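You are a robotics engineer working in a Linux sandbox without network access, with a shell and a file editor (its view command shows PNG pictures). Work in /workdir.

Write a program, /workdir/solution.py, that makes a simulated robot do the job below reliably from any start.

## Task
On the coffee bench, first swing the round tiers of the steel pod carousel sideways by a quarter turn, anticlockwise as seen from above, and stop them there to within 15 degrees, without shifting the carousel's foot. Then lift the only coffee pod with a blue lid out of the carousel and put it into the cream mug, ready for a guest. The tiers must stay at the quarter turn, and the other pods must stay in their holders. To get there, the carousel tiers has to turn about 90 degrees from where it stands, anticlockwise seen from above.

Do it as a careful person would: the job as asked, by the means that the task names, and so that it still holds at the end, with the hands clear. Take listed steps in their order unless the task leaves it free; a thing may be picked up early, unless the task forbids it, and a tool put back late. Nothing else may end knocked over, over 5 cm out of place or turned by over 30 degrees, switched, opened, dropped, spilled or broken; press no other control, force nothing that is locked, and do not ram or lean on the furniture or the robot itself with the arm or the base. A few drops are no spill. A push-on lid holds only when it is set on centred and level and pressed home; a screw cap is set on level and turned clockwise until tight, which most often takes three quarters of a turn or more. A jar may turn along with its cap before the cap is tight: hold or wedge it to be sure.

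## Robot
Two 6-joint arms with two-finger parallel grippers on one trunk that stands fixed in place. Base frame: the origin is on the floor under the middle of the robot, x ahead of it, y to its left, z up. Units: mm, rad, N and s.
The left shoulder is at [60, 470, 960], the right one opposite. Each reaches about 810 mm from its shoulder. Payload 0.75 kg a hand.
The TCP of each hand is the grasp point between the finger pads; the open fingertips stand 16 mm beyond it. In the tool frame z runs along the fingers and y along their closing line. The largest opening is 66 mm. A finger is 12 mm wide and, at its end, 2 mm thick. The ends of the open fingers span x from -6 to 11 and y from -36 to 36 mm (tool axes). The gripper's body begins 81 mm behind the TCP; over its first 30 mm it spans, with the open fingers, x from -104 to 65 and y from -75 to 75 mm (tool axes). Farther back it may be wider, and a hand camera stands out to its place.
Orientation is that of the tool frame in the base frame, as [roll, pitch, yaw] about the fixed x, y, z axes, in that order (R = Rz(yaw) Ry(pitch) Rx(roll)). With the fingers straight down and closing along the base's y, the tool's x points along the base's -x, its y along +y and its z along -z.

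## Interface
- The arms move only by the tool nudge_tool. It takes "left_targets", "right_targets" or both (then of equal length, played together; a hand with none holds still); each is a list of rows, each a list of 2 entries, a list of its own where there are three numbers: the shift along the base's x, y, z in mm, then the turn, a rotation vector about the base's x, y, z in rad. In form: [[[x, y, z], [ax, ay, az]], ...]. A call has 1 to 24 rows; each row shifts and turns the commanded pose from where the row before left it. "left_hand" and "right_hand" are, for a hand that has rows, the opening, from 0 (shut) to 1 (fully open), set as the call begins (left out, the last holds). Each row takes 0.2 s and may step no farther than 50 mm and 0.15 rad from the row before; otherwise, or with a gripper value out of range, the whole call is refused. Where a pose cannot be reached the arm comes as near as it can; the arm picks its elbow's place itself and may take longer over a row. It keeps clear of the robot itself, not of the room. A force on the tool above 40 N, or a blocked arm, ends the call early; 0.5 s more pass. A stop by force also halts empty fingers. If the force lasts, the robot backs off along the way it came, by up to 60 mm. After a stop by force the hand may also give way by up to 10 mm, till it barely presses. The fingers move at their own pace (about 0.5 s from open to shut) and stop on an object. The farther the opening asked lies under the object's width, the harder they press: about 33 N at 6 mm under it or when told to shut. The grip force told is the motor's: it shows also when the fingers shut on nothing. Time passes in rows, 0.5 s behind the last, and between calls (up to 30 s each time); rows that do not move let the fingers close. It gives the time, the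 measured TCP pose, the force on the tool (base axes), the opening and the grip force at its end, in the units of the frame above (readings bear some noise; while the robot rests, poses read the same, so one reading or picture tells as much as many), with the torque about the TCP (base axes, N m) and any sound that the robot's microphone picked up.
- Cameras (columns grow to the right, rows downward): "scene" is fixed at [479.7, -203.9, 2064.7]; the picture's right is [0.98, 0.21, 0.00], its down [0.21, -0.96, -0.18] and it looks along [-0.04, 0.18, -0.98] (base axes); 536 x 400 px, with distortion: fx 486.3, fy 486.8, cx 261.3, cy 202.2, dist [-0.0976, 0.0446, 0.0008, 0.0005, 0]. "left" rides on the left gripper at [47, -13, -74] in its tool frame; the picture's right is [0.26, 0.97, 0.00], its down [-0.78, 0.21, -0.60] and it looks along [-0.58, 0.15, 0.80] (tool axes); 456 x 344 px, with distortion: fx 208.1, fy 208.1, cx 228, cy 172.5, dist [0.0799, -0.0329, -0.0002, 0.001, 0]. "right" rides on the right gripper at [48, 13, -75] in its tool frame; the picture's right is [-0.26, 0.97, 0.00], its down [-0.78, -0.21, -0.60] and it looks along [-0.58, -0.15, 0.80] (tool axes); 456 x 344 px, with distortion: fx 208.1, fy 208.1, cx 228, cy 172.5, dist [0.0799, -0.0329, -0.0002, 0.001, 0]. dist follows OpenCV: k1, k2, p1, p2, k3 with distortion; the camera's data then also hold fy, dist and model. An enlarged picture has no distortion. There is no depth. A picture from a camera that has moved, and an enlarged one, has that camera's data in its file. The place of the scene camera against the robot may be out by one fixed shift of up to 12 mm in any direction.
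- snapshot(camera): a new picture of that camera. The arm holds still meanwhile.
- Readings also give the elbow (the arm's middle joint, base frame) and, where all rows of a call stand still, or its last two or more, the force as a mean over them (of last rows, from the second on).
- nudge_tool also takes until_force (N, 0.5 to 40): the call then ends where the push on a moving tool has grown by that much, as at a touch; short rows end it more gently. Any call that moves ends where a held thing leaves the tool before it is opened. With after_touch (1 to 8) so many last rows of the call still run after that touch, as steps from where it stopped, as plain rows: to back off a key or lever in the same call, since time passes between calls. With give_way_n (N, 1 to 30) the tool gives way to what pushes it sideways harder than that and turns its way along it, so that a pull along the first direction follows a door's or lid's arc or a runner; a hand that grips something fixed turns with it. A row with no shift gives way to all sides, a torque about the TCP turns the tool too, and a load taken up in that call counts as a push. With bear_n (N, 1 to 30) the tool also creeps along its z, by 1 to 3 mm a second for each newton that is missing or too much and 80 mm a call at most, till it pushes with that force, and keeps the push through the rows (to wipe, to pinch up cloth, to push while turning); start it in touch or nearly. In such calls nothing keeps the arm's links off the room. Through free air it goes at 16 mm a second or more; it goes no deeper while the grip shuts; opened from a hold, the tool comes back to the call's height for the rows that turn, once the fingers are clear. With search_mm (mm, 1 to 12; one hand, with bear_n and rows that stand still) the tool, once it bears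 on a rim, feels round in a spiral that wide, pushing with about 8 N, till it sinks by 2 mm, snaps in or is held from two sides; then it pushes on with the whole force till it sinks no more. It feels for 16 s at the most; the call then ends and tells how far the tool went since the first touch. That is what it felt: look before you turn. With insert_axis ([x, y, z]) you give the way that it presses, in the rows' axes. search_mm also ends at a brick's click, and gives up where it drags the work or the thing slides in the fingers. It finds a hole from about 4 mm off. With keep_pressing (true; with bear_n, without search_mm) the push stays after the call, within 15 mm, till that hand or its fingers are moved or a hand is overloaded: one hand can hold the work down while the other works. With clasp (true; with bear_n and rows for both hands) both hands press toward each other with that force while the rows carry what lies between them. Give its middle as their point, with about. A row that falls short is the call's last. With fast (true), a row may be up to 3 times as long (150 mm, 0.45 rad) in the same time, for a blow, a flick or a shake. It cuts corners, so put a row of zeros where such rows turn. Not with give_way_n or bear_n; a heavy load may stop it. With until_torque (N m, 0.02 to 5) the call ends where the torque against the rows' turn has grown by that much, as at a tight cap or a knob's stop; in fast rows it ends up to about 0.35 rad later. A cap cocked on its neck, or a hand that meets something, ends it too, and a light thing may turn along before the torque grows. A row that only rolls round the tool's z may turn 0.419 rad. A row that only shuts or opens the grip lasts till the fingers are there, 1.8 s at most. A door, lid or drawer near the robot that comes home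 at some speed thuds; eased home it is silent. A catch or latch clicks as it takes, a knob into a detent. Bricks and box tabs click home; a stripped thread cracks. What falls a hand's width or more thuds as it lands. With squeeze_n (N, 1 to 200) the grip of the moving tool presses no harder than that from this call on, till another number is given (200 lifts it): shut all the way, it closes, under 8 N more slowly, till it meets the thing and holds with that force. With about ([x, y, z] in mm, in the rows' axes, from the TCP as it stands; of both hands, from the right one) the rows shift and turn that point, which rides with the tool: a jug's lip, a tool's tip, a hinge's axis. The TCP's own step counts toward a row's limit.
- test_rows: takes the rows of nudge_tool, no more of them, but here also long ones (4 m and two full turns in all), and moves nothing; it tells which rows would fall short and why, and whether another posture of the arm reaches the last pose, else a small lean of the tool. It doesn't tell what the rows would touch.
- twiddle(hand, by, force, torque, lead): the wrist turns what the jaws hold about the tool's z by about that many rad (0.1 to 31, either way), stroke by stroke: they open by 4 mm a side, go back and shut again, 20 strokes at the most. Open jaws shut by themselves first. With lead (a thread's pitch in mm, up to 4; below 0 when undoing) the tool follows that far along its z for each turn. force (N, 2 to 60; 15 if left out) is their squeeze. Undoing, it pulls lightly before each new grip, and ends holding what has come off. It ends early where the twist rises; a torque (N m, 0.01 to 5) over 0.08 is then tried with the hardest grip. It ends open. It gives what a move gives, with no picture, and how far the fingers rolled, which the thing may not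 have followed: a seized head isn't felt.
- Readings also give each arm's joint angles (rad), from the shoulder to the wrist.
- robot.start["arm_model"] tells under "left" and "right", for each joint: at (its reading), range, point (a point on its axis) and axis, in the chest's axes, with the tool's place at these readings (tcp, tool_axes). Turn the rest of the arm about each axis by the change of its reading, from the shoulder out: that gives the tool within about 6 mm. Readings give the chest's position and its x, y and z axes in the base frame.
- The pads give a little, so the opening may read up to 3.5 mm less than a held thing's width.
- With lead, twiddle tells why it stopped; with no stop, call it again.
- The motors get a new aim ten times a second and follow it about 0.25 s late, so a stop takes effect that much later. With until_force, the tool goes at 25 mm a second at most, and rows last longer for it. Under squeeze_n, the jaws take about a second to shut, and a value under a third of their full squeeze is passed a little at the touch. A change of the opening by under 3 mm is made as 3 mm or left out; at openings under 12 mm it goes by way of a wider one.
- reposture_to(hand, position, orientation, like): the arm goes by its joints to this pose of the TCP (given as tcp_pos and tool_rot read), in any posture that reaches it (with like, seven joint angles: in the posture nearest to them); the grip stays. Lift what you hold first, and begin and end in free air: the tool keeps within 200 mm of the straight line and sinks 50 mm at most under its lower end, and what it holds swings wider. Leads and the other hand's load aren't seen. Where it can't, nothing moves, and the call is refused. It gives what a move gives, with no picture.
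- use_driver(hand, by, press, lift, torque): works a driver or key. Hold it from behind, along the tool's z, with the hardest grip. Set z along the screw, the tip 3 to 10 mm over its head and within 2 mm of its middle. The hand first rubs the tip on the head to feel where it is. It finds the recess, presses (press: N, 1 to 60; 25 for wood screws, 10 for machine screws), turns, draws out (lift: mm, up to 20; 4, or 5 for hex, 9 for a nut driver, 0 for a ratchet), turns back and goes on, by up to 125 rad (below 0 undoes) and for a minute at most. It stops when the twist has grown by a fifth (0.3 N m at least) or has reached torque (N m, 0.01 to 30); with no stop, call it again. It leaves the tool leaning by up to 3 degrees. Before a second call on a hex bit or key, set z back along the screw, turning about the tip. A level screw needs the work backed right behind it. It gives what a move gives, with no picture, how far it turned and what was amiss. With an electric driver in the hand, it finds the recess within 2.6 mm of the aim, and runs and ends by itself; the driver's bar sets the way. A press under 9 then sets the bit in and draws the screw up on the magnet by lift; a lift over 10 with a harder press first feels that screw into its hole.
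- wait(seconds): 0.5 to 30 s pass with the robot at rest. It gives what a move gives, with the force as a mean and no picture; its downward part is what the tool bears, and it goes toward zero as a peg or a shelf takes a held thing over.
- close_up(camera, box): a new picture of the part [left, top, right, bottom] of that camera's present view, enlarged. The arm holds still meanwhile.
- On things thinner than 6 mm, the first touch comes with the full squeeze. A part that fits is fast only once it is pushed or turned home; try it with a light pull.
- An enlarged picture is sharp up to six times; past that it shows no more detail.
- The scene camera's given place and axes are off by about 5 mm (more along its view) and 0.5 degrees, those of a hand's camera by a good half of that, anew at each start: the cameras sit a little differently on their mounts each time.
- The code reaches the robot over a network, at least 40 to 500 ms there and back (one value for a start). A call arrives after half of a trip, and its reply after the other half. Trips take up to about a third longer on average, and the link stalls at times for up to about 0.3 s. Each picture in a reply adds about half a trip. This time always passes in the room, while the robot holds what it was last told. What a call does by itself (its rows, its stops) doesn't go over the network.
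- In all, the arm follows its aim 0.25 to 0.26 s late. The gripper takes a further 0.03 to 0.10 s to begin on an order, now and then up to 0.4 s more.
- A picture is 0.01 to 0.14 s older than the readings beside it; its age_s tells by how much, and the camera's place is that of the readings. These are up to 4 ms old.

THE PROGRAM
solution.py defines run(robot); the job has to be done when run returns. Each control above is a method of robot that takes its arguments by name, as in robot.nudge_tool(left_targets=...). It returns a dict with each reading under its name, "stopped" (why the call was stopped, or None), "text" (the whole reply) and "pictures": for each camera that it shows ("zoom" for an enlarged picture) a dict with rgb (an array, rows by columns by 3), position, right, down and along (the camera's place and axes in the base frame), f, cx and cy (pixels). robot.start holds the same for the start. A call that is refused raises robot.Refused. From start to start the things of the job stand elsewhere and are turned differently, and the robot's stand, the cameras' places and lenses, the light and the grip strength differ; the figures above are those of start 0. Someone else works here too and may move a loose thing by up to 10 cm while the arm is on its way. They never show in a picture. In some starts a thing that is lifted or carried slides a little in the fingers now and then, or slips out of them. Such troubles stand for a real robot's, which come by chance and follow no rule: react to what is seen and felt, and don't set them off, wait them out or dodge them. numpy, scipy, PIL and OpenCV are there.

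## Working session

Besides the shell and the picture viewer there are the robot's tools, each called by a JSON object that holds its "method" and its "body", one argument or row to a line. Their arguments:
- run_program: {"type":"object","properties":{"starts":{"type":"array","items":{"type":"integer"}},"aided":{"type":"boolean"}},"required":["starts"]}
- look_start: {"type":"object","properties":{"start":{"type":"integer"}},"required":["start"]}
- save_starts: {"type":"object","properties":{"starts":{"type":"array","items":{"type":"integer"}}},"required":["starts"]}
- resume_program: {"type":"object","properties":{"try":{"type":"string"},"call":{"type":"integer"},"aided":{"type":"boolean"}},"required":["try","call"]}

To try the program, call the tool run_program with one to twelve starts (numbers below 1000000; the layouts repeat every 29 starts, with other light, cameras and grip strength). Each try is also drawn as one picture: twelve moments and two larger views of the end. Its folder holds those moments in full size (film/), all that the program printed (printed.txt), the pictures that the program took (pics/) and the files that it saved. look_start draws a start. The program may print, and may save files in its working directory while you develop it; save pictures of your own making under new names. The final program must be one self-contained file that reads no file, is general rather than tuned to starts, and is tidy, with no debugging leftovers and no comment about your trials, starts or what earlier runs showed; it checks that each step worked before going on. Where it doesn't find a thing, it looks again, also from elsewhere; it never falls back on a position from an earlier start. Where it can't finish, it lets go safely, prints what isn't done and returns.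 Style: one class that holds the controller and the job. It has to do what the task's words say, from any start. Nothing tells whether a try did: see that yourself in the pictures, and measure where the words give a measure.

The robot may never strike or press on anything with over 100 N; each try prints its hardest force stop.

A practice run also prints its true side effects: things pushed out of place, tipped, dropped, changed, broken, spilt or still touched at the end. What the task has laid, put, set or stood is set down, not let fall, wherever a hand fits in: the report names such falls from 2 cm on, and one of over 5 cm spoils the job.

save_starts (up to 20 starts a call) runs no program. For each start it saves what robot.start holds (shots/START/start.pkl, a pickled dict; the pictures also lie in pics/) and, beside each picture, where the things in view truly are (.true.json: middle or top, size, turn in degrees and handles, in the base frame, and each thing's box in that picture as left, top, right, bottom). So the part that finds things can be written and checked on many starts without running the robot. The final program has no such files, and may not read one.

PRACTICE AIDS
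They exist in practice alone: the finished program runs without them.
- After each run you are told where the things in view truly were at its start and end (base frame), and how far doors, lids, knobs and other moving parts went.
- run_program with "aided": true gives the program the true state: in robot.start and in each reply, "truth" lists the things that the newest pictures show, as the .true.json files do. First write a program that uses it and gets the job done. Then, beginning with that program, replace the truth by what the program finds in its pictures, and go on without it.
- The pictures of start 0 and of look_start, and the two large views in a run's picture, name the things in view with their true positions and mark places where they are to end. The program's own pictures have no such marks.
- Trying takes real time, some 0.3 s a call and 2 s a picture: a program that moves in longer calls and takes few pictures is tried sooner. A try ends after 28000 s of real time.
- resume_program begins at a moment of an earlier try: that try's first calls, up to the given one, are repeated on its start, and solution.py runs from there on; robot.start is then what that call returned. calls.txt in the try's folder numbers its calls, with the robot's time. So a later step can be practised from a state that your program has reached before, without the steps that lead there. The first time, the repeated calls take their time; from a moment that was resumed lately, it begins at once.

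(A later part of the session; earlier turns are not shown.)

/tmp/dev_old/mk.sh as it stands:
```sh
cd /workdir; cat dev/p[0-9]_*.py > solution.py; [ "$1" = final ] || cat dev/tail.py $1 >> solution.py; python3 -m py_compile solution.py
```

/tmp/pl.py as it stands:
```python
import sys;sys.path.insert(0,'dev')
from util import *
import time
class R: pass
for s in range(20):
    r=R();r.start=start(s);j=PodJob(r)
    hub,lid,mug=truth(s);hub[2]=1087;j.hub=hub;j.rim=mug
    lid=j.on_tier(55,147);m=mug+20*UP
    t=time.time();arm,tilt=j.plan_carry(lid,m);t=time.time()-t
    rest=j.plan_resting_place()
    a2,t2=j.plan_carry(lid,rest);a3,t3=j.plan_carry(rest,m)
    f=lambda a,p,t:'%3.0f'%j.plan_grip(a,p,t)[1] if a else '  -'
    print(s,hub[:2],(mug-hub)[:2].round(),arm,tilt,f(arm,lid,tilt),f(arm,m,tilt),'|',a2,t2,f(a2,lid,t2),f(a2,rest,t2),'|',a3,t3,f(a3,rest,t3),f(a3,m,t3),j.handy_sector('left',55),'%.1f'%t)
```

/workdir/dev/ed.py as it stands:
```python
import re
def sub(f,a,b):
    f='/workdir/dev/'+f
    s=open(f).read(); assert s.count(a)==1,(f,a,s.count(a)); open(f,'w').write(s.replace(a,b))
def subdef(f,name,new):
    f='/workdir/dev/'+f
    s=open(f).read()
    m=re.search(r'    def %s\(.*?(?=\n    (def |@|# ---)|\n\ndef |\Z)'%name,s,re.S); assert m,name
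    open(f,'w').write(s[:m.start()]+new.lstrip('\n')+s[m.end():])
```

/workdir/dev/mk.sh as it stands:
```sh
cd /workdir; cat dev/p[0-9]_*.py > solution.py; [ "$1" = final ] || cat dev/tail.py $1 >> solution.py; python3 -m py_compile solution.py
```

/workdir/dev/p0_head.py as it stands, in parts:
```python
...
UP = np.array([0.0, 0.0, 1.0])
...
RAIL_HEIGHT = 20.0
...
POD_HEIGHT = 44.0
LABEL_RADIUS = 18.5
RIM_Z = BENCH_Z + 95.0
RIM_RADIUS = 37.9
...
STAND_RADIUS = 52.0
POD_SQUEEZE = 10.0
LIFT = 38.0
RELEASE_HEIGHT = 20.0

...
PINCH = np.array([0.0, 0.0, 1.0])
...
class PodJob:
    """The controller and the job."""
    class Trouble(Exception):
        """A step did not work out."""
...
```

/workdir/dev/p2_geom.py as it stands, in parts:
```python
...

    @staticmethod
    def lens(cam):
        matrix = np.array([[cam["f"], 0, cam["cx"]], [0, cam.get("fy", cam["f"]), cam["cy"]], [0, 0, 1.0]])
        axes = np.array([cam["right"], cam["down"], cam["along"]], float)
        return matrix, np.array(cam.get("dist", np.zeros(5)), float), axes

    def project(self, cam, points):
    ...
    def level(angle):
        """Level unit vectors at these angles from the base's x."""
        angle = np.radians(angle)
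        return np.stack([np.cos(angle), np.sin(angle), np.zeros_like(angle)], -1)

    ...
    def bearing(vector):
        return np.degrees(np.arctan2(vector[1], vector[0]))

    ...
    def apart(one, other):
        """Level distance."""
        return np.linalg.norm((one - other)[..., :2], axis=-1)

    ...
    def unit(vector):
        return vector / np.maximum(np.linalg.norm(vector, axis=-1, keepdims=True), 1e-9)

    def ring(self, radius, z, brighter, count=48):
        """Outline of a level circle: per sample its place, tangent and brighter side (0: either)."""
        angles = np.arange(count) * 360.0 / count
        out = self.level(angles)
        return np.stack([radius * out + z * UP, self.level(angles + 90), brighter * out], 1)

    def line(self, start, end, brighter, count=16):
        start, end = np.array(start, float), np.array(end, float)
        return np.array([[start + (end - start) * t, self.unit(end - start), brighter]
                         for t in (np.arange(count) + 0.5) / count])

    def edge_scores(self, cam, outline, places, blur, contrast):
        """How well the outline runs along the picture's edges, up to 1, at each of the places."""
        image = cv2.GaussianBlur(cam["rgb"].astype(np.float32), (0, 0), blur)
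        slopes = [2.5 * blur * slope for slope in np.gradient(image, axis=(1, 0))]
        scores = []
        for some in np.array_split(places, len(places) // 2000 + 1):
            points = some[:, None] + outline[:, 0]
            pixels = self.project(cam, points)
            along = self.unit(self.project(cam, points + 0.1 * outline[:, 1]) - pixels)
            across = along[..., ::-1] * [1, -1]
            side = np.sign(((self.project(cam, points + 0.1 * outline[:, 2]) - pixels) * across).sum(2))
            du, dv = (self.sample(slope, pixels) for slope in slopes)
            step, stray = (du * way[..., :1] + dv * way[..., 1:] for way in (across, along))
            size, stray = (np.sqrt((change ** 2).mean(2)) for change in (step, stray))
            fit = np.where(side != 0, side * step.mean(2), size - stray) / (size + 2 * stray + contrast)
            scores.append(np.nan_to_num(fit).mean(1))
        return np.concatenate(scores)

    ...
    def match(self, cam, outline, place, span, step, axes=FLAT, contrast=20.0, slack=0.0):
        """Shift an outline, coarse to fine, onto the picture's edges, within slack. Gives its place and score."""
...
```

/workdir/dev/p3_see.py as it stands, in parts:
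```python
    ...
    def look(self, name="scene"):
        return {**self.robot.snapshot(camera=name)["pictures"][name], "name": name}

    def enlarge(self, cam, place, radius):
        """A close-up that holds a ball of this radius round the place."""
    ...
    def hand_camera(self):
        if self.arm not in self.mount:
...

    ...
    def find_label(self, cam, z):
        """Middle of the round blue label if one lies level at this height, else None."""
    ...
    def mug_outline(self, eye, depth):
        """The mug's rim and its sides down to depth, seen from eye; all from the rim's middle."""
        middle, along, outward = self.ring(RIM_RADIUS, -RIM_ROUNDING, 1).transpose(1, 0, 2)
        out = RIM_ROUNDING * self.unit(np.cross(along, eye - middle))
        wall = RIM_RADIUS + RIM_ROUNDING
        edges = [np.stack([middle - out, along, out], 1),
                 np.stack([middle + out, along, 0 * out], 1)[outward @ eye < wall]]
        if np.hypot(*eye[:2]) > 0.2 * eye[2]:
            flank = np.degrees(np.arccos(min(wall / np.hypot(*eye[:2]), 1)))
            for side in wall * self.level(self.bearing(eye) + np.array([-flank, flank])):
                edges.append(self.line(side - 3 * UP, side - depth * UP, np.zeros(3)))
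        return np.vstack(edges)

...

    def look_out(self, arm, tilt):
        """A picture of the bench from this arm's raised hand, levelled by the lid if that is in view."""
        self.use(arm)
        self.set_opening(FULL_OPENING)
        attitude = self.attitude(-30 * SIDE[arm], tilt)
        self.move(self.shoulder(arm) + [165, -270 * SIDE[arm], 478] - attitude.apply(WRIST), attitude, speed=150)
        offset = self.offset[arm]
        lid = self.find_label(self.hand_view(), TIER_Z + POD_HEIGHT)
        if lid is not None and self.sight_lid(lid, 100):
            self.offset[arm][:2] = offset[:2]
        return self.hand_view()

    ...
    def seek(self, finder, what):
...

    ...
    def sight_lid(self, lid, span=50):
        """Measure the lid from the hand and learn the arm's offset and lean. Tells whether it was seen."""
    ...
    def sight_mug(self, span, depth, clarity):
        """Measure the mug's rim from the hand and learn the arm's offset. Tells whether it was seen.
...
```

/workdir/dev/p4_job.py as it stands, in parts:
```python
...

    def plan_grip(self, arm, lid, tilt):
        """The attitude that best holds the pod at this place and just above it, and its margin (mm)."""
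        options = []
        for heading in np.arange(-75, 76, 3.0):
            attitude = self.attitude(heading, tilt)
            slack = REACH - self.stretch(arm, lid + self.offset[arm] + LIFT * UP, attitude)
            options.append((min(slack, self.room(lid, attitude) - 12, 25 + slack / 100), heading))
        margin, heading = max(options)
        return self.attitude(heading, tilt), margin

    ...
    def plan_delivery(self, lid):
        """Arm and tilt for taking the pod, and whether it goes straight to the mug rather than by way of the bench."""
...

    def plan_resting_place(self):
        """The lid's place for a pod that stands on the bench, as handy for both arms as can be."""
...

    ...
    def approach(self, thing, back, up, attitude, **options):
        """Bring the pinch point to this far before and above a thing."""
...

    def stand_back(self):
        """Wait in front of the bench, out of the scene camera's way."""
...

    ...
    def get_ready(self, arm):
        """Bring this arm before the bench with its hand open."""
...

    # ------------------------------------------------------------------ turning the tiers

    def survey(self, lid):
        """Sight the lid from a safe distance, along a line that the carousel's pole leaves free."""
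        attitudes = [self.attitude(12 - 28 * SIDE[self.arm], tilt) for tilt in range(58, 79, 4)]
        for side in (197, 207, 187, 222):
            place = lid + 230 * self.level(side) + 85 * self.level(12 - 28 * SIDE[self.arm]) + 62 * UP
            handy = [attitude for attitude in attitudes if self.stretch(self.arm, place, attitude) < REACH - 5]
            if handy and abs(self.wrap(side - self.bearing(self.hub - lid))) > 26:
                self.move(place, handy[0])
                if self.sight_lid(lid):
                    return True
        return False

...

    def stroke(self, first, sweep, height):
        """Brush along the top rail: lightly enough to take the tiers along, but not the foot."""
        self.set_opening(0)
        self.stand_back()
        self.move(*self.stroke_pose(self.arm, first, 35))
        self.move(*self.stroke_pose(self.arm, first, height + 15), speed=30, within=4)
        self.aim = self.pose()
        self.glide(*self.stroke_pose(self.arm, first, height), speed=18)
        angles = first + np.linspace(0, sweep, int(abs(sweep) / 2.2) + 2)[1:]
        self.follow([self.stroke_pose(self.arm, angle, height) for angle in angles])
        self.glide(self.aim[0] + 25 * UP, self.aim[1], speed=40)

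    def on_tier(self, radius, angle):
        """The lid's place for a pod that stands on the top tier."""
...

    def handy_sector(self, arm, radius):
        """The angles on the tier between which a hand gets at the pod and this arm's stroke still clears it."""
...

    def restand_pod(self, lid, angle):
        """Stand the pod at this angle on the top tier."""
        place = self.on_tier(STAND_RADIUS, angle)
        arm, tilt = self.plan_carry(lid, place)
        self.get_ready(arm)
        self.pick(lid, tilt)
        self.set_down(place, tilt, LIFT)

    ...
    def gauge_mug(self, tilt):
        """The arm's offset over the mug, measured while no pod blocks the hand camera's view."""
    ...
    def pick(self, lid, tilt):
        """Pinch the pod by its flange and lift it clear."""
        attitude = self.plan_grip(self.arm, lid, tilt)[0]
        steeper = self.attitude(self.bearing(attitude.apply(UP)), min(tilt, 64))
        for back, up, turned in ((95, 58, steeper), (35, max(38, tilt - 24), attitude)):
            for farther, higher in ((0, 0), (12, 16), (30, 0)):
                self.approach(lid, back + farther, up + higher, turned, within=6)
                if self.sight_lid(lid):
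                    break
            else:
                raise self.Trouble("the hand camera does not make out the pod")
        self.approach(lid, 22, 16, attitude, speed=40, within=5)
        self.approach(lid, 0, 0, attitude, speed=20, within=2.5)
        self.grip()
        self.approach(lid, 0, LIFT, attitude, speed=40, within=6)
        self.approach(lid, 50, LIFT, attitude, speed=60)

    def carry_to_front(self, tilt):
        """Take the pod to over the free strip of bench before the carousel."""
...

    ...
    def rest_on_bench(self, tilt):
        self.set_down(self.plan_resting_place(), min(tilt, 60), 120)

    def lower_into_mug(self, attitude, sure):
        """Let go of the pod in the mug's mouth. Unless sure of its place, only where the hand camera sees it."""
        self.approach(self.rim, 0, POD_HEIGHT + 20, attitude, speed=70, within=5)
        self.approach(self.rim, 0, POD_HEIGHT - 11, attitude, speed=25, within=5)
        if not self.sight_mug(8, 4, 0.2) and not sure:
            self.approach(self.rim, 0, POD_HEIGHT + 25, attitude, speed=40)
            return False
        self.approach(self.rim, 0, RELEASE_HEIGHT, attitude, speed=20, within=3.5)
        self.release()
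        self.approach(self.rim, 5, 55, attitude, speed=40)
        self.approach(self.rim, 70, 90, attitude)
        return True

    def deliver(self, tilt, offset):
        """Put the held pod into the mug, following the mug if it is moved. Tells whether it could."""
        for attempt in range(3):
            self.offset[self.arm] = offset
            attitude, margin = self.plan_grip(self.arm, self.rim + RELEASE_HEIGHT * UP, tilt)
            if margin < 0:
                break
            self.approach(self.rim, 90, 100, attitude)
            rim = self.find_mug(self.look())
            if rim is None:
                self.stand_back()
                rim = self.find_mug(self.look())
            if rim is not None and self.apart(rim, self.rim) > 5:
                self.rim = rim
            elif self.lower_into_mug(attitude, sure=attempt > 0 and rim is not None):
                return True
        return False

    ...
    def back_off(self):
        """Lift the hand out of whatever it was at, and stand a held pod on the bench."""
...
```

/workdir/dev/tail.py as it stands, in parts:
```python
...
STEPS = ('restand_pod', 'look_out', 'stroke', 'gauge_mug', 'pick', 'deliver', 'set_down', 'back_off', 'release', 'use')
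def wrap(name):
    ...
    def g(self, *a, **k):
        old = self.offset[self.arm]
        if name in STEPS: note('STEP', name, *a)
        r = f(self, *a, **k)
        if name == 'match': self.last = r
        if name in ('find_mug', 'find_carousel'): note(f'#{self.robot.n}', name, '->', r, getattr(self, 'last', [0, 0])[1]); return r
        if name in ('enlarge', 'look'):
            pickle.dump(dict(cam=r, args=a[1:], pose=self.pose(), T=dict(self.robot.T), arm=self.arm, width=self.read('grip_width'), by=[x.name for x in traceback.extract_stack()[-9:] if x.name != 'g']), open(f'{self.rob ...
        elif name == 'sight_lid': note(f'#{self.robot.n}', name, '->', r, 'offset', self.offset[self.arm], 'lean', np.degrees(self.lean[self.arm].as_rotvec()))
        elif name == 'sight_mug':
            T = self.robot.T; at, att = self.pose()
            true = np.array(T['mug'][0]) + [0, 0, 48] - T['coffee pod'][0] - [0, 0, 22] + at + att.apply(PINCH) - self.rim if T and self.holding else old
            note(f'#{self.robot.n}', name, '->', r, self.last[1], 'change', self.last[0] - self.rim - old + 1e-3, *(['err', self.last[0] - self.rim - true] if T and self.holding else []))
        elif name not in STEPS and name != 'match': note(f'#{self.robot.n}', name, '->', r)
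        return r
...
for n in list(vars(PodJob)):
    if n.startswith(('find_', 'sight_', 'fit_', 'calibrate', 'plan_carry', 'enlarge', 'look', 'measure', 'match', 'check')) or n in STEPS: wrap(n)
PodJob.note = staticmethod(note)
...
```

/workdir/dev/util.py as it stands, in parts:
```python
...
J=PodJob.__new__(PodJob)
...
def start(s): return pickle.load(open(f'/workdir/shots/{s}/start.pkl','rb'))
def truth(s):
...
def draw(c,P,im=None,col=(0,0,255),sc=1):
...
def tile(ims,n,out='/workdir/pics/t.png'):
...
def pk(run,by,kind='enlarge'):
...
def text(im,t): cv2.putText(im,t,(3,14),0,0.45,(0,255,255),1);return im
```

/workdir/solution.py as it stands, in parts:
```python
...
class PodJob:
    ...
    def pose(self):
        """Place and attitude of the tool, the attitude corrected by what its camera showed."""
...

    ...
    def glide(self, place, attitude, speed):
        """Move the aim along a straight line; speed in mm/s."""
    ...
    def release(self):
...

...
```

```bash
cd /workdir && grep -A12 '"coffee pod"' shots/0/pics/000_scene.true.json | head -5 | cut -c1-600; cat > /tmp/h.py <<'EOF'
import sys;sys.path.insert(0,'dev')
from util import *
ims=[]
def outline(eye,r0=19.5,r1=19.5):
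    b=J.bearing(eye);fl=np.degrees(np.arccos(r0/np.hypot(*eye[:2])))
    E=[J.line(r0*J.level(b+s*fl)-5*UP,r1*J.level(b+s*fl)-POD_HEIGHT*UP,np.zeros(3),24) for s in(-1,1)]
    for r,z in((r1,-POD_HEIGHT),(23,0)):
        g=J.ring(r,z,0);E.append(g[J.unit(g[:,0]*[1,1,0])@eye>r])
    return np.vstack(E)
if __name__=='__main__':
  for run in ('010_*','011_*','017_*'):
    for d in pk(run,'sight_mug'):
        if d.get('width',60)>52: continue
        cam=d['cam'];at,att=d['pose'];guess=at+att.apply(PINCH)
        ims.append(text(draw(cam,guess+outline(cam['position']-guess)[:,0]),d['f'][:12]+' %s'%d['T']['coffee pod'][1]))
  print(len(ims));tile(ims[:2]+ims[-4:],3)
EOF
python3 /tmp/h.py
```

```text
{"time_s": 0.0, "things": [{"name": "carousel tiers", "centre": [620.0, 15.0, 1019.0], "handles": [[538.0, 15.0, 1087.0]], "moves": "turns", "axis": [0.0, 0.0, 1.0], "pivot": [620.0, 15.0, 1030.0], "now": 0.0, "shut_open": [0.0, 360.0], "box": [299, 164, 387, 253]}, {"name": "coffee pod", "centre": [650.0, 61.0, 1109.0], "size": [50.0, 50.0, 44.0], "yaw": -30.0, "tilt": 0, "foot_top_z": [1087.0, 1131.0], "box": [354, 171, 380, 195]}, {"name": "mug", "centre": [490.0, -137.0, 977.0], "size": [116.0, 78.0, 95.0], "yaw": 178.0, "tilt": 0, "foot_top_z": [930.0, 1025.0], "handles": [[437.0, -135.0,
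21
```

View /workdir/pics/t.png

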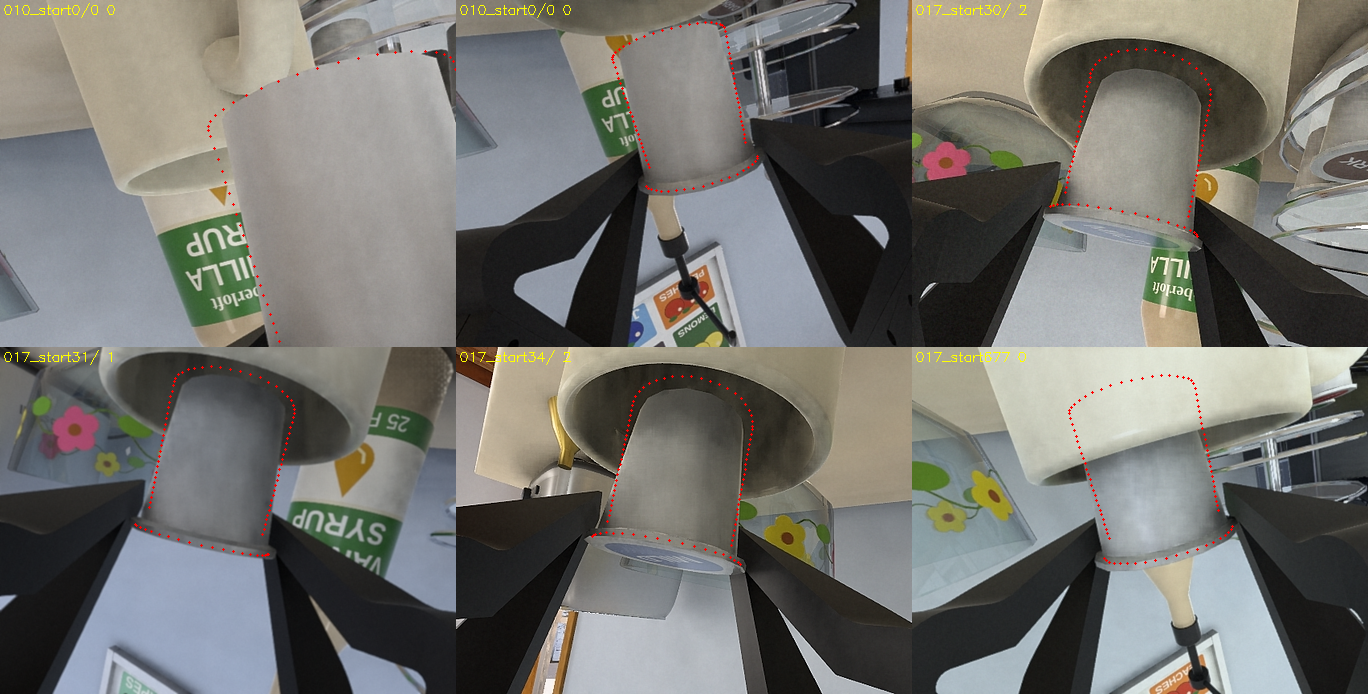

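```bash
cd /workdir && cat > /tmp/h2.py <<'EOF'
import sys;sys.path.insert(0,'dev')
from util import *
from multiprocessing import Pool
import time
cv2.setNumThreads(1)
def outline(eye,r0=20.5,r1=18,rf=24.5,th=3):
    b=J.bearing(eye);fl=np.degrees(np.arccos(r0/np.hypot(*eye[:2])))
    E=[J.line(r0*s-5*UP,r1*s-POD_HEIGHT*UP,np.zeros(3),24) for s in J.level(b+np.array([-fl,fl]))]
    for r,z in((r1,-POD_HEIGHT),(rf,0),(rf,-th)):
        g=J.ring(r,z,0);E.append(g[g[:,0,:2]@eye[:2]>r*r])
    return np.vstack(E)
def fit(d,pitches,**k):
    cam=d['cam'];at,att=d['pose'];pinch=at+att.apply(PINCH);out=[]
    for p in pitches:
        S=Rotation.from_rotvec(np.radians(p)*att.apply([0,1,0])).as_matrix()
        o=outline((cam['position']-pinch)@S,**k)@S.T
        lid,sc=J.match(cam,o,pinch,6,2,np.eye(3),10,.5);out.append((sc,p,lid-pinch,o[:,0]+lid))
    return max(out,key=lambda x:x[0])
D=[d for run in ('011_*','012_*','015_*','017_*') for d in pk(run,'sight_mug') if d.get('width',60)<52 and -d['pose'][1].apply(UP)[2]>.44]
def a(k): return np.mean([fit(d,(-3,0,3),**k)[0] for d in D[-12::2]])
def b(d): return fit(d,range(-40,41,4))
if __name__=='__main__':
  with Pool(2) as P:
    K=[dict(r0=r0,r1=r1) for r0 in(19.5,20.5,21.5) for r1 in(17.5,18.5,19.5)]+[dict(rf=x) for x in (23,24,25)]+[dict(th=x) for x in (2,2.5,3.5)]
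    for k,s in zip(K,P.map(a,K)):print(k,'%.3f'%s)
EOF
time python3 /tmp/h2.py
```

```text
{'r0': 19.5, 'r1': 17.5} 0.345
{'r0': 19.5, 'r1': 18.5} 0.318
{'r0': 19.5, 'r1': 19.5} 0.293
{'r0': 20.5, 'r1': 17.5} 0.384
{'r0': 20.5, 'r1': 18.5} 0.350
{'r0': 20.5, 'r1': 19.5} 0.311
{'r0': 21.5, 'r1': 17.5} 0.413
{'r0': 21.5, 'r1': 18.5} 0.378
{'r0': 21.5, 'r1': 19.5} 0.334
{'rf': 23} 0.374
{'rf': 24} 0.372
{'rf': 25} 0.366
{'th': 2} 0.390
{'th': 2.5} 0.383
{'th': 3.5} 0.363
real	0m19.349s
user	0m29.042s
sys	0m7.594s
```

```bash
cd /workdir && sed -i 's/    K=\[dict.*/    K=[dict(r0=r0,r1=r1,th=2,rf=rf) for rf in (24,25) for r0 in(21.5,22.3) for r1 in(16.8,17.5,18.2)]/' /tmp/h2.py && python3 /tmp/h2.py
```

```text
{'r0': 21.5, 'r1': 16.8, 'th': 2, 'rf': 24} 0.436
{'r0': 21.5, 'r1': 17.5, 'th': 2, 'rf': 24} 0.435
{'r0': 21.5, 'r1': 18.2, 'th': 2, 'rf': 24} 0.404
{'r0': 22.3, 'r1': 16.8, 'th': 2, 'rf': 24} 0.423
{'r0': 22.3, 'r1': 17.5, 'th': 2, 'rf': 24} 0.426
{'r0': 22.3, 'r1': 18.2, 'th': 2, 'rf': 24} 0.411
{'r0': 21.5, 'r1': 16.8, 'th': 2, 'rf': 25} 0.431
{'r0': 21.5, 'r1': 17.5, 'th': 2, 'rf': 25} 0.433
{'r0': 21.5, 'r1': 18.2, 'th': 2, 'rf': 25} 0.406
{'r0': 22.3, 'r1': 16.8, 'th': 2, 'rf': 25} 0.429
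{'r0': 22.3, 'r1': 17.5, 'th': 2, 'rf': 25} 0.433
{'r0': 22.3, 'r1': 18.2, 'th': 2, 'rf': 25} 0.412
```

```bash
cd /workdir && sed -i 's/r0=20.5,r1=18,rf=24.5,th=3/r0=21.8,r1=17.3,rf=24.7,th=2/; /    K=\[dict/d; /for k,s in zip/d' /tmp/h2.py && cat >> /tmp/h2.py <<'EOF'
    ims=[]
    for d,(sc,p,s,pts) in zip(D,P.map(b,D)):
        print(d['f'].split('/')[0],d['T']['coffee pod'][1],'->',p,'%.2f'%sc,s);ims.append(draw(d['cam'],pts))
    tile(ims[-3:],3)
EOF
time python3 /tmp/h2.py
```

```text
011_start13 6 -> -4 0.34 [-0.75 -1.5  -5.75]
011_start4 8 -> -8 0.49 [ 0.25  0.25 -1.25]
011_start5 14 -> 20 0.38 [ 3.75 -9.5  -2.25]
011_start8 2 -> -4 0.34 [-1.25  2.    0.5 ]
012_start10 1 -> 0 0.49 [0.   0.5  0.25]
012_start10 1 -> 0 0.48 [-0.75  0.75  0.5 ]
012_start16 2 -> 0 0.50 [-0.25 -0.5   1.5 ]
012_start16 2 -> 0 0.46 [-0.  -0.5  1.5]
012_start6 2 -> 0 0.47 [ 0.75 -0.75  0.  ]
012_start6 1 -> 0 0.46 [ 0.5  -0.25  0.  ]
012_start9 1 -> 4 0.42 [ 1.75 -2.   -0.25]
012_start9 1 -> 0 0.41 [-0.5   0.5   0.75]
015_start149 1 -> 0 0.44 [0.   0.75 2.  ]
015_start1612 5 -> -8 0.30 [-2.    3.25  2.  ]
015_start237 2 -> 0 0.46 [-0.5   0.25  0.25]
015_start2599 1 -> 4 0.48 [ 4.   -2.5   2.75]
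015_start30 1 -> 0 0.48 [ 0.25  0.5  -1.25]
015_start4176 1 -> 4 0.38 [1.   0.25 0.25]
015_start617 2 -> 0 0.42 [-0.75  1.   -0.25]
015_start90 2 -> 0 0.46 [-1.    1.25  0.75]
015_start999 1 -> 0 0.40 [1.5  0.75 2.  ]
017_start30 2 -> 0 0.49 [ 2.   -0.5   2.75]
017_start31 1 -> 0 0.44 [ 0.5 -0.5  0.5]
017_start34 2 -> 0 0.50 [ 0.5  -0.75  1.  ]
real	0m38.001s
user	0m57.994s
sys	0m14.985s
```

View /workdir/pics/t.png

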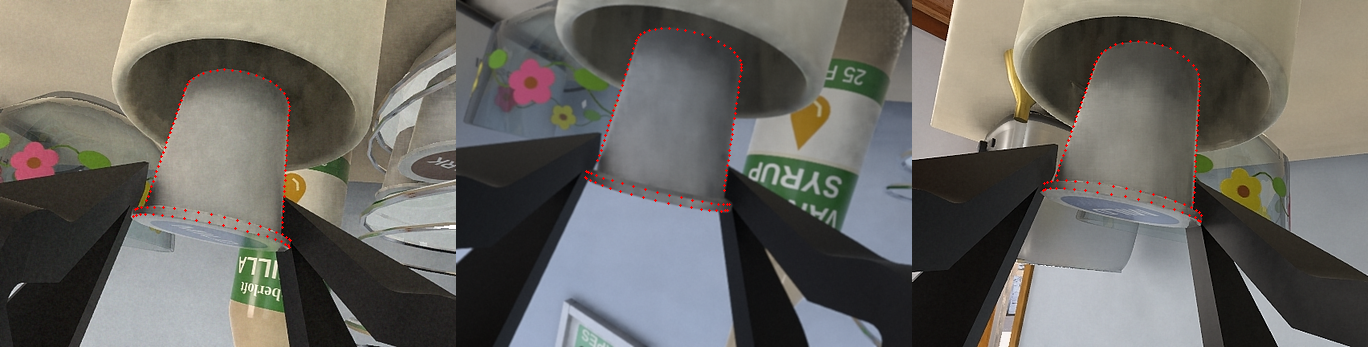

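```bash
cd /workdir && cat > /tmp/e3.py <<'EOF'
import sys;sys.path.insert(0,'dev')
from ed import *
sub('p0_head.py','LABEL_RADIUS = 18.5\n','FLANGE_RADIUS = 24.7\nBODY_RADII = (21.8, 17.3)\nLABEL_RADIUS = 18.5\n')
sub('p0_head.py','LIFT = 38.0\n','')
open('/workdir/dev/p3_see.py','a').write('''
    def pod_outline(self, eye):
        """The pod's sides and the near edges of its flange and foot, seen from eye; all from the lid's middle."""
        top, foot = BODY_RADII
        edges = [self.line(top * side - 5 * UP, foot * side - POD_HEIGHT * UP, np.zeros(3), 24)
                 for side in self.flanks(eye, top)]
        for radius, z in ((FLANGE_RADIUS, 0), (FLANGE_RADIUS, -2), (foot, -POD_HEIGHT)):
            ring = self.ring(radius, z, 0)
            edges.append(ring[ring[:, 0, :2] @ eye[:2] > radius ** 2])
        return np.vstack(edges)

    def sight_load(self):
        """The level shift of the held pod's lower part from the pinch point, should it have slid or swung."""
        place, attitude = self.pose()
        pinch = place + attitude.apply(PINCH)
        cam = self.enlarge(self.hand_camera(), pinch - POD_HEIGHT / 2 * UP, 55)
        shift, best = np.zeros(3), 0.25
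        for pitch in np.radians(np.arange(-40, 41, 4)):
            swing = Rotation.from_rotvec(attitude.apply([0, pitch, 0])).as_matrix()
            outline = self.pod_outline((cam["position"] - pinch) @ swing) @ swing.T
            lid, score = self.match(cam, outline, pinch, 6, 2, np.eye(3), contrast=10, slack=0.5)
            if score > best:
                shift, best = lid - 0.7 * POD_HEIGHT * swing @ UP - pinch, score
        return shift * [1, 1, 0]

''')
sub('p3_see.py','''            flank = np.degrees(np.arccos(min(wall / np.hypot(*eye[:2]), 1)))
            for side in wall * self.level(self.bearing(eye) + np.array([-flank, flank])):
                edges.append(self.line(side - 3 * UP, side - depth * UP, np.zeros(3)))
''','''            edges += [self.line(side - 3 * UP, side - depth * UP, np.zeros(3))
                      for side in wall * self.flanks(eye, wall)]
''')
sub('p2_geom.py','''    def edge_scores(''','''    def flanks(self, eye, radius):
        """The directions from an upright cylinder's axis to its two sides, seen from eye."""
        half = np.degrees(np.arccos(min(radius / np.hypot(*eye[:2]), 1)))
        return self.level(self.bearing(eye) + np.array([-half, half]))

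    def edge_scores(''')
sub('p4_job.py','''    def plan_grip(''','''    @staticmethod
    def lift(lid):
        """How far a pod has to rise from here to clear both the carousel's rail and the mug."""
        return max(RAIL_HEIGHT + 18, RIM_Z + POD_HEIGHT + 15 - lid[2])

    def plan_grip(''')
sub('p4_job.py','lid + self.offset[arm] + LIFT * UP','lid + self.offset[arm] + self.lift(lid) * UP')
sub('p4_job.py','self.set_down(place, tilt, LIFT)','self.set_down(place, tilt)')
sub('p4_job.py','min(tilt, 60), 120)','min(tilt, 60))')
sub('p4_job.py','''        self.approach(lid, 0, LIFT, attitude, speed=40, within=6)
        self.approach(lid, 50, LIFT, attitude, speed=60)
''','''        if self.apart(lid, self.hub) < STAND_RADIUS - 4:
            lid = self.on_tier(STAND_RADIUS - 2, self.bearing(lid - self.hub))
            self.approach(lid, 0, 5, attitude, speed=25, within=4)
        self.approach(lid, 0, self.lift(lid), attitude, speed=40, within=6)
        self.approach(lid, 50, self.lift(lid), attitude, speed=60)
''')
sub('p4_job.py','"""Pinch the pod by its flange and lift it clear."""','"""Pinch the pod by its flange and lift it clear, away from the ring on the carousel\'s pole."""')
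subdef('p4_job.py','set_down','''
    def set_down(self, place, tilt):
        """Stand the pod with its lid at this place."""
        attitude, height = self.plan_grip(self.arm, place, tilt)[0], self.lift(place)
        self.approach(place, 10, height, attitude)
        place = place - self.sight_load()
        self.approach(place, 0, 25, attitude, speed=60, within=5)
        self.glide(self.aim[0] - (25 + height / 10) * UP, attitude, speed=20)
        self.release()
        self.approach(place, 10, height, attitude, speed=50)
''')
subdef('p4_job.py','lower_into_mug','''
    def lower_into_mug(self, attitude, sure):
        """Let go of the pod in the mug's mouth. Unless sure of its place, only where the hand camera sees it."""
        place = self.rim - self.sight_load()
        self.approach(place, 0, POD_HEIGHT + 20, attitude, speed=70, within=5)
        self.approach(place, 0, POD_HEIGHT - 11, attitude, speed=25, within=5)
        if not self.sight_mug(8, 4, 0.2) and not sure:
            self.approach(place, 0, POD_HEIGHT + 25, attitude, speed=40)
            return False
        self.approach(place, 0, RELEASE_HEIGHT, attitude, speed=20, within=3.5)
        self.release()
        self.approach(place, 5, 55, attitude, speed=40)
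        self.approach(place, 70, 90, attitude)
        return True
''')
sub('tail.py',"elif name not in STEPS and name != 'match'","elif name not in STEPS and name not in ('match', 'sight_axes')")
sub('tail.py',"'plan_carry', ","'plan_deliv', 'handy', ")
EOF
python3 /tmp/e3.py; sh dev/mk.sh; grep -n LIFT solution.py; grep -n -B3 -A3 "def pod_outline" solution.py; grep -n -B4 "planning" solution.py
cat > /tmp/pl2.py <<'EOF'
import sys;sys.path.insert(0,'dev')
from util import *
class R: pass
for s in (0,19):
    r=R();r.start=start(s);j=PodJob(r)
    hub,lid,mug=truth(s);hub[2]=1087;j.hub=hub;j.rim=mug
    rest=j.plan_resting_place();print(s,hub,rest,mug)
    for dx in range(80,-81,-20):
        o=''
        for dy in range(100,-101,-20):
            p=rest+[dx,dy,0]
            if np.hypot(dx,dy)>102 or j.apart(p,hub)<108 or j.apart(p,mug)<65:o+='    .';continue
            a,t,d=j.plan_delivery(p);o+=' %s%s%s'%((a or '-')[0],t or '--','D' if d else ' ')
        print(o)
EOF
python3 /tmp/pl2.py; python3 /tmp/pl.py | sed -n '1p;8p;20p'
```

```text
532-            self.offset[self.arm] = seen - self.rim
533-        return score > clarity
534-
535:    def pod_outline(self, eye):
536-        """The pod's sides and the near edges of its flange and foot, seen from eye; all from the lid's middle."""
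537-        top, foot = BODY_RADII
538-        edges = [self.line(top * side - 5 * UP, foot * side - POD_HEIGHT * UP, np.zeros(3), 24)
555-            if score > best:
556-                shift, best = lid - 0.7 * POD_HEIGHT * swing @ UP - pinch, score
557-        return shift * [1, 1, 0]
558-
559:    # ------------------------------------------------------------------ planning
0 [ 620.   15. 1087.] [490.  15. 974.] [ 508.99 -137.66 1025.  ]
    .    .    .    .    .    .    .    .    .    .    .
    .    .    .    .    .    .    .    .    .    .    .
    . l74D r70D    .    .    .    .    . ---  ---     .
 r70D r66D r66D r66D r66D r70D l74D l74D l74D ---     .
 r66D r62D r62D r62D r62D r66D r66D r70D l74D l74D    .
 r62D r62D r58D r54D r58D r58D r62D r62D r62D r62D r62D
    . r58D r54D r50D r50D r50D r50D r54D r54D r54D    .
    . r54D r50D r50D r50D r50D r50D r50D r50D r50D    .
    .    . r50D r50D r50D r50D r50D r50D r50D    .    .
19 [ 620.   65. 1087.] [490.  65. 974.] [ 495.03 -136.22 1025.  ]
    .    .    .    .    .    .    .    .    .    .    .
    .    .    .    .    .    .    .    .    .    .    .
    . l70D l70D    .    .    .    .    . l70D ---     .
 l70D l70D l70D r70D r66D r66D r66D r70D l70D l70D l70D
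 l70D l70D r70D r66D r62D r62D r62D r66D r70D l70D l70D
 l70D r70D r66D r62D r58D r58D r58D r62D r62D r66D r62D
    . r66D r62D r58D r54D r54D r54D r54D r58D r62D    .
    . r66D r62D r58D r50D r50D r50D r50D r50D r50D    .
    .    . r58D r54D r50D r50D r50D r50D r50D    .    .
0 [620.  15.] [-111. -153.] left 74   3   1 | left 74   3   1 | right 66  13  27 (135, 152) 0.1
7 [620.  65.] [-111. -162.] left 70  11  22 | left 66   8  13 | left 66  13  14 (123, 152) 0.1
19 [620.  65.] [-125. -201.] left 74   8  10 | left 66   8  13 | right 62  15  27 (123, 152) 0.1
```

```bash
cd /workdir && cat > /tmp/d.py <<'EOF'
import glob,re,numpy as np
o=[]
for f in sorted(glob.glob('/workdir/runs/01[2-7]*/log.txt')):
    P=None
    for l in open(f):
        if l.startswith('STEP'): P=[] if 'pick' in l else None
        m=re.search(r'sight_lid -> True offset \[(.*?)\]',l)
        if m and P is not None:
            P.append(np.array(m[1].split(),float))
            if len(P)==2:o.append(np.linalg.norm(P[1]-P[0]))
print(np.sort(o).round(1))
EOF
python3 /tmp/d.py; sed -n '/def turn_tiers/,/moving the pod/p;/def serve_pod/,/def back_off/p' dev/p4_job.py
```

```text
[ 0.4  0.4  0.6  0.6  0.9  0.9  1.   1.   1.1  1.3  1.3  1.4  1.4  1.4
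  1.5  1.7  1.8  1.8  1.8  1.9  1.9  1.9  2.   2.1  2.1  2.1  2.3  2.3
  2.3  2.3  2.3  2.3  2.3  2.4  2.5  2.5  2.5  2.8  2.9  3.   3.   3.3
  3.5  4.1  6.5 12.7]
    def turn_tiers(self):
        """Stroke the tiers round, lower each time that they fail to follow.

        The print on the pod's lid shows their turn, also after someone has shifted the pod. A pod that
        would end outside the handy sector is brought there and stood further round on the tier.
        """
        self.hub, lid, label = self.seek(self.find_carousel, "the carousel with the blue pod")
        self.rim = self.seek(self.find_mug, "the mug")
        arm = min(SIDE, key=lambda arm: self.stretch(arm, *self.stroke_pose(arm, 200, 25)))
        surveyed, to_go, height = None, QUARTER_TURN, -1.0
        for _ in range(40):
            angle = self.wrap(self.bearing(lid - self.hub) - 90) + 90
            low, high = self.handy_sector(arm, self.apart(lid, self.hub))
            if abs(to_go) < 5 and angle > low - 4:
                return
            wanted, sweep = np.clip(angle + to_go, low, high) - angle, 0.0
            if abs(wanted) < 4 or angle > high + 6:
                self.restand_pod(lid, np.clip(146 - to_go, *self.handy_sector(arm, STAND_RADIUS)))
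                surveyed, height = None, -1.0
            elif surveyed is None or self.apart(surveyed, self.hub) > 8:
                self.get_ready(arm)
                surveyed = self.hub if self.survey(lid) else None
            else:
                self.use(arm)
                first, sweep = self.plan_stroke(lid, wanted)
                self.stroke(first, sweep, height)
            self.stand_back()
            old_label = label
            self.hub, lid, label = self.seek(self.find_carousel, "the carousel with the blue pod")
            if sweep:
                turn, likeness = self.print_turn(old_label, label)
                if likeness < 0.6:
                    turn = self.wrap(self.bearing(lid - self.hub) - angle)
                to_go -= turn
                height -= 3 * (turn / sweep < 0.5)
            if height < -22:
                break
        raise self.Trouble(f"the tiers do not follow the finger, {to_go:.0f} degrees are left")

    # ------------------------------------------------------------------ moving the pod
    def serve_pod(self):
        """Move the pod on from wherever it stands, until it is seen in the mug."""
        trouble = "the pod does not get into the mug"
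        for tries_left in range(6, -1, -1):
            self.rim = self.seek(self.find_mug, "the mug")
            lid = self.seek(self.find_pod, "the blue pod")
            if self.apart(lid, self.rim) < RIM_RADIUS:
                return
            if not tries_left:
                raise self.Trouble(trouble)
            arm, tilt, direct = self.plan_delivery(lid)
            self.get_ready(arm)
            try:
                offset = self.gauge_mug(tilt) if direct else None
                self.pick(lid, tilt)
                self.carry_to_front(tilt)
                if not (direct and self.deliver(tilt, offset)):
                    self.rest_on_bench(tilt)
            except self.Trouble as error:
                trouble = str(error)
                print(f"Trying again: {trouble}")
                self.back_off()
            self.stand_back()

    def back_off(self):
```

```bash
cd /workdir && cat > /tmp/e4.py <<'EOF'
import sys;sys.path.insert(0,'dev')
from ed import *
f='p4_job.py'
sub('p3_see.py','''    def look_out(''','''    def check_unmoved(self, lid):
        seen = self.find_label(self.look(), lid[2])
        if seen is not None and 8 < self.apart(seen, lid) < 130:
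            raise self.Trouble("the pod has been moved")

    def look_out(''')
sub(f,'''    # ------------------------------------------------------------------ turning the tiers
''','''    def attempt(self, step, *details):
        """Do a step, and back off if it goes wrong. Tells whether it worked."""
        try:
            step(*details)
        except self.Trouble as trouble:
            print(f"Backing off: {trouble}")
            self.back_off()
            return False
        return True

    # ------------------------------------------------------------------ turning the tiers
''')
sub(f,'''        attitudes = [self.attitude(12''','''        self.offset[self.arm] = np.zeros(3)
        attitudes = [self.attitude(12''')
sub(f,'def stroke(self, first, sweep, height):','def stroke(self, lid, first, sweep, height):')
sub(f,'''first, 35))
''','''first, 35))
        self.check_unmoved(lid)
''')
sub(f,'''                self.restand_pod(lid, np.clip(146 - to_go, *self.handy_sector(arm, STAND_RADIUS)))
                surveyed, height = None, -1.0
''','''                self.attempt(self.restand_pod, lid, np.clip(146 - to_go, *self.handy_sector(arm, STAND_RADIUS)))
                surveyed, height = None, -1.0
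''')
sub(f,'''                self.stroke(first, sweep, height)
            self.stand_back()
            old_label = label
''','''                sweep *= self.attempt(self.stroke, lid, first, sweep, height)
            self.stand_back()
            old_lid, old_label = lid, label
''')
sub(f,'''                height -= 3 * (turn / sweep < 0.5)
''','''                height -= 3 * (turn / sweep < 0.5)
            elif self.apart(lid, old_lid) > 5:
                surveyed = None
''')
sub(f,'''        for back, up, turned in ((95, 58, steeper), (35, max(38, tilt - 24), attitude)):
''','''        for back, up, turned, span in ((95, 58, steeper, 50), (35, max(38, tilt - 24), attitude, 18)):
''')
sub(f,'''                if self.sight_lid(lid):
                    break
''','''                seen = self.sight_lid(lid, span)
                self.check_unmoved(lid)
                if seen:
                    break
''')
subdef(f,'serve_pod','''
    def move_pod(self, lid):
        """Take the pod to the mug or, if that is not handy, to the bench."""
        arm, tilt, direct = self.plan_delivery(lid)
        self.get_ready(arm)
        offset = self.gauge_mug(tilt) if direct else None
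        self.pick(lid, tilt)
        self.carry_to_front(tilt)
        if not (direct and self.deliver(tilt, offset)):
            self.rest_on_bench(tilt)

    def serve_pod(self):
        """Move the pod on from wherever it stands, until it is seen in the mug."""
        for tries_left in range(7, -1, -1):
            self.rim = self.seek(self.find_mug, "the mug")
            lid = self.seek(self.find_pod, "the blue pod")
            if self.apart(lid, self.rim) < RIM_RADIUS:
                return
            if not tries_left:
                raise self.Trouble("every attempt failed")
            self.attempt(self.move_pod, lid)
            self.stand_back()
''')
sub(f,'''        try:
            step(*details)
        except self.Trouble as trouble:
            print(f"Backing off: {trouble}")
''','''        offset = dict(self.offset)
        try:
            step(*details)
        except self.Trouble as trouble:
            print(f"Backing off: {trouble}")
            if not self.holding:
                self.offset = offset
''')
sub(f,'for attempt in range(3):','for retry in range(3):')
sub(f,'sure=attempt > 0','sure=retry > 0')
EOF
python3 /tmp/e4.py && sh dev/mk.sh && echo built
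```

```text
built
```

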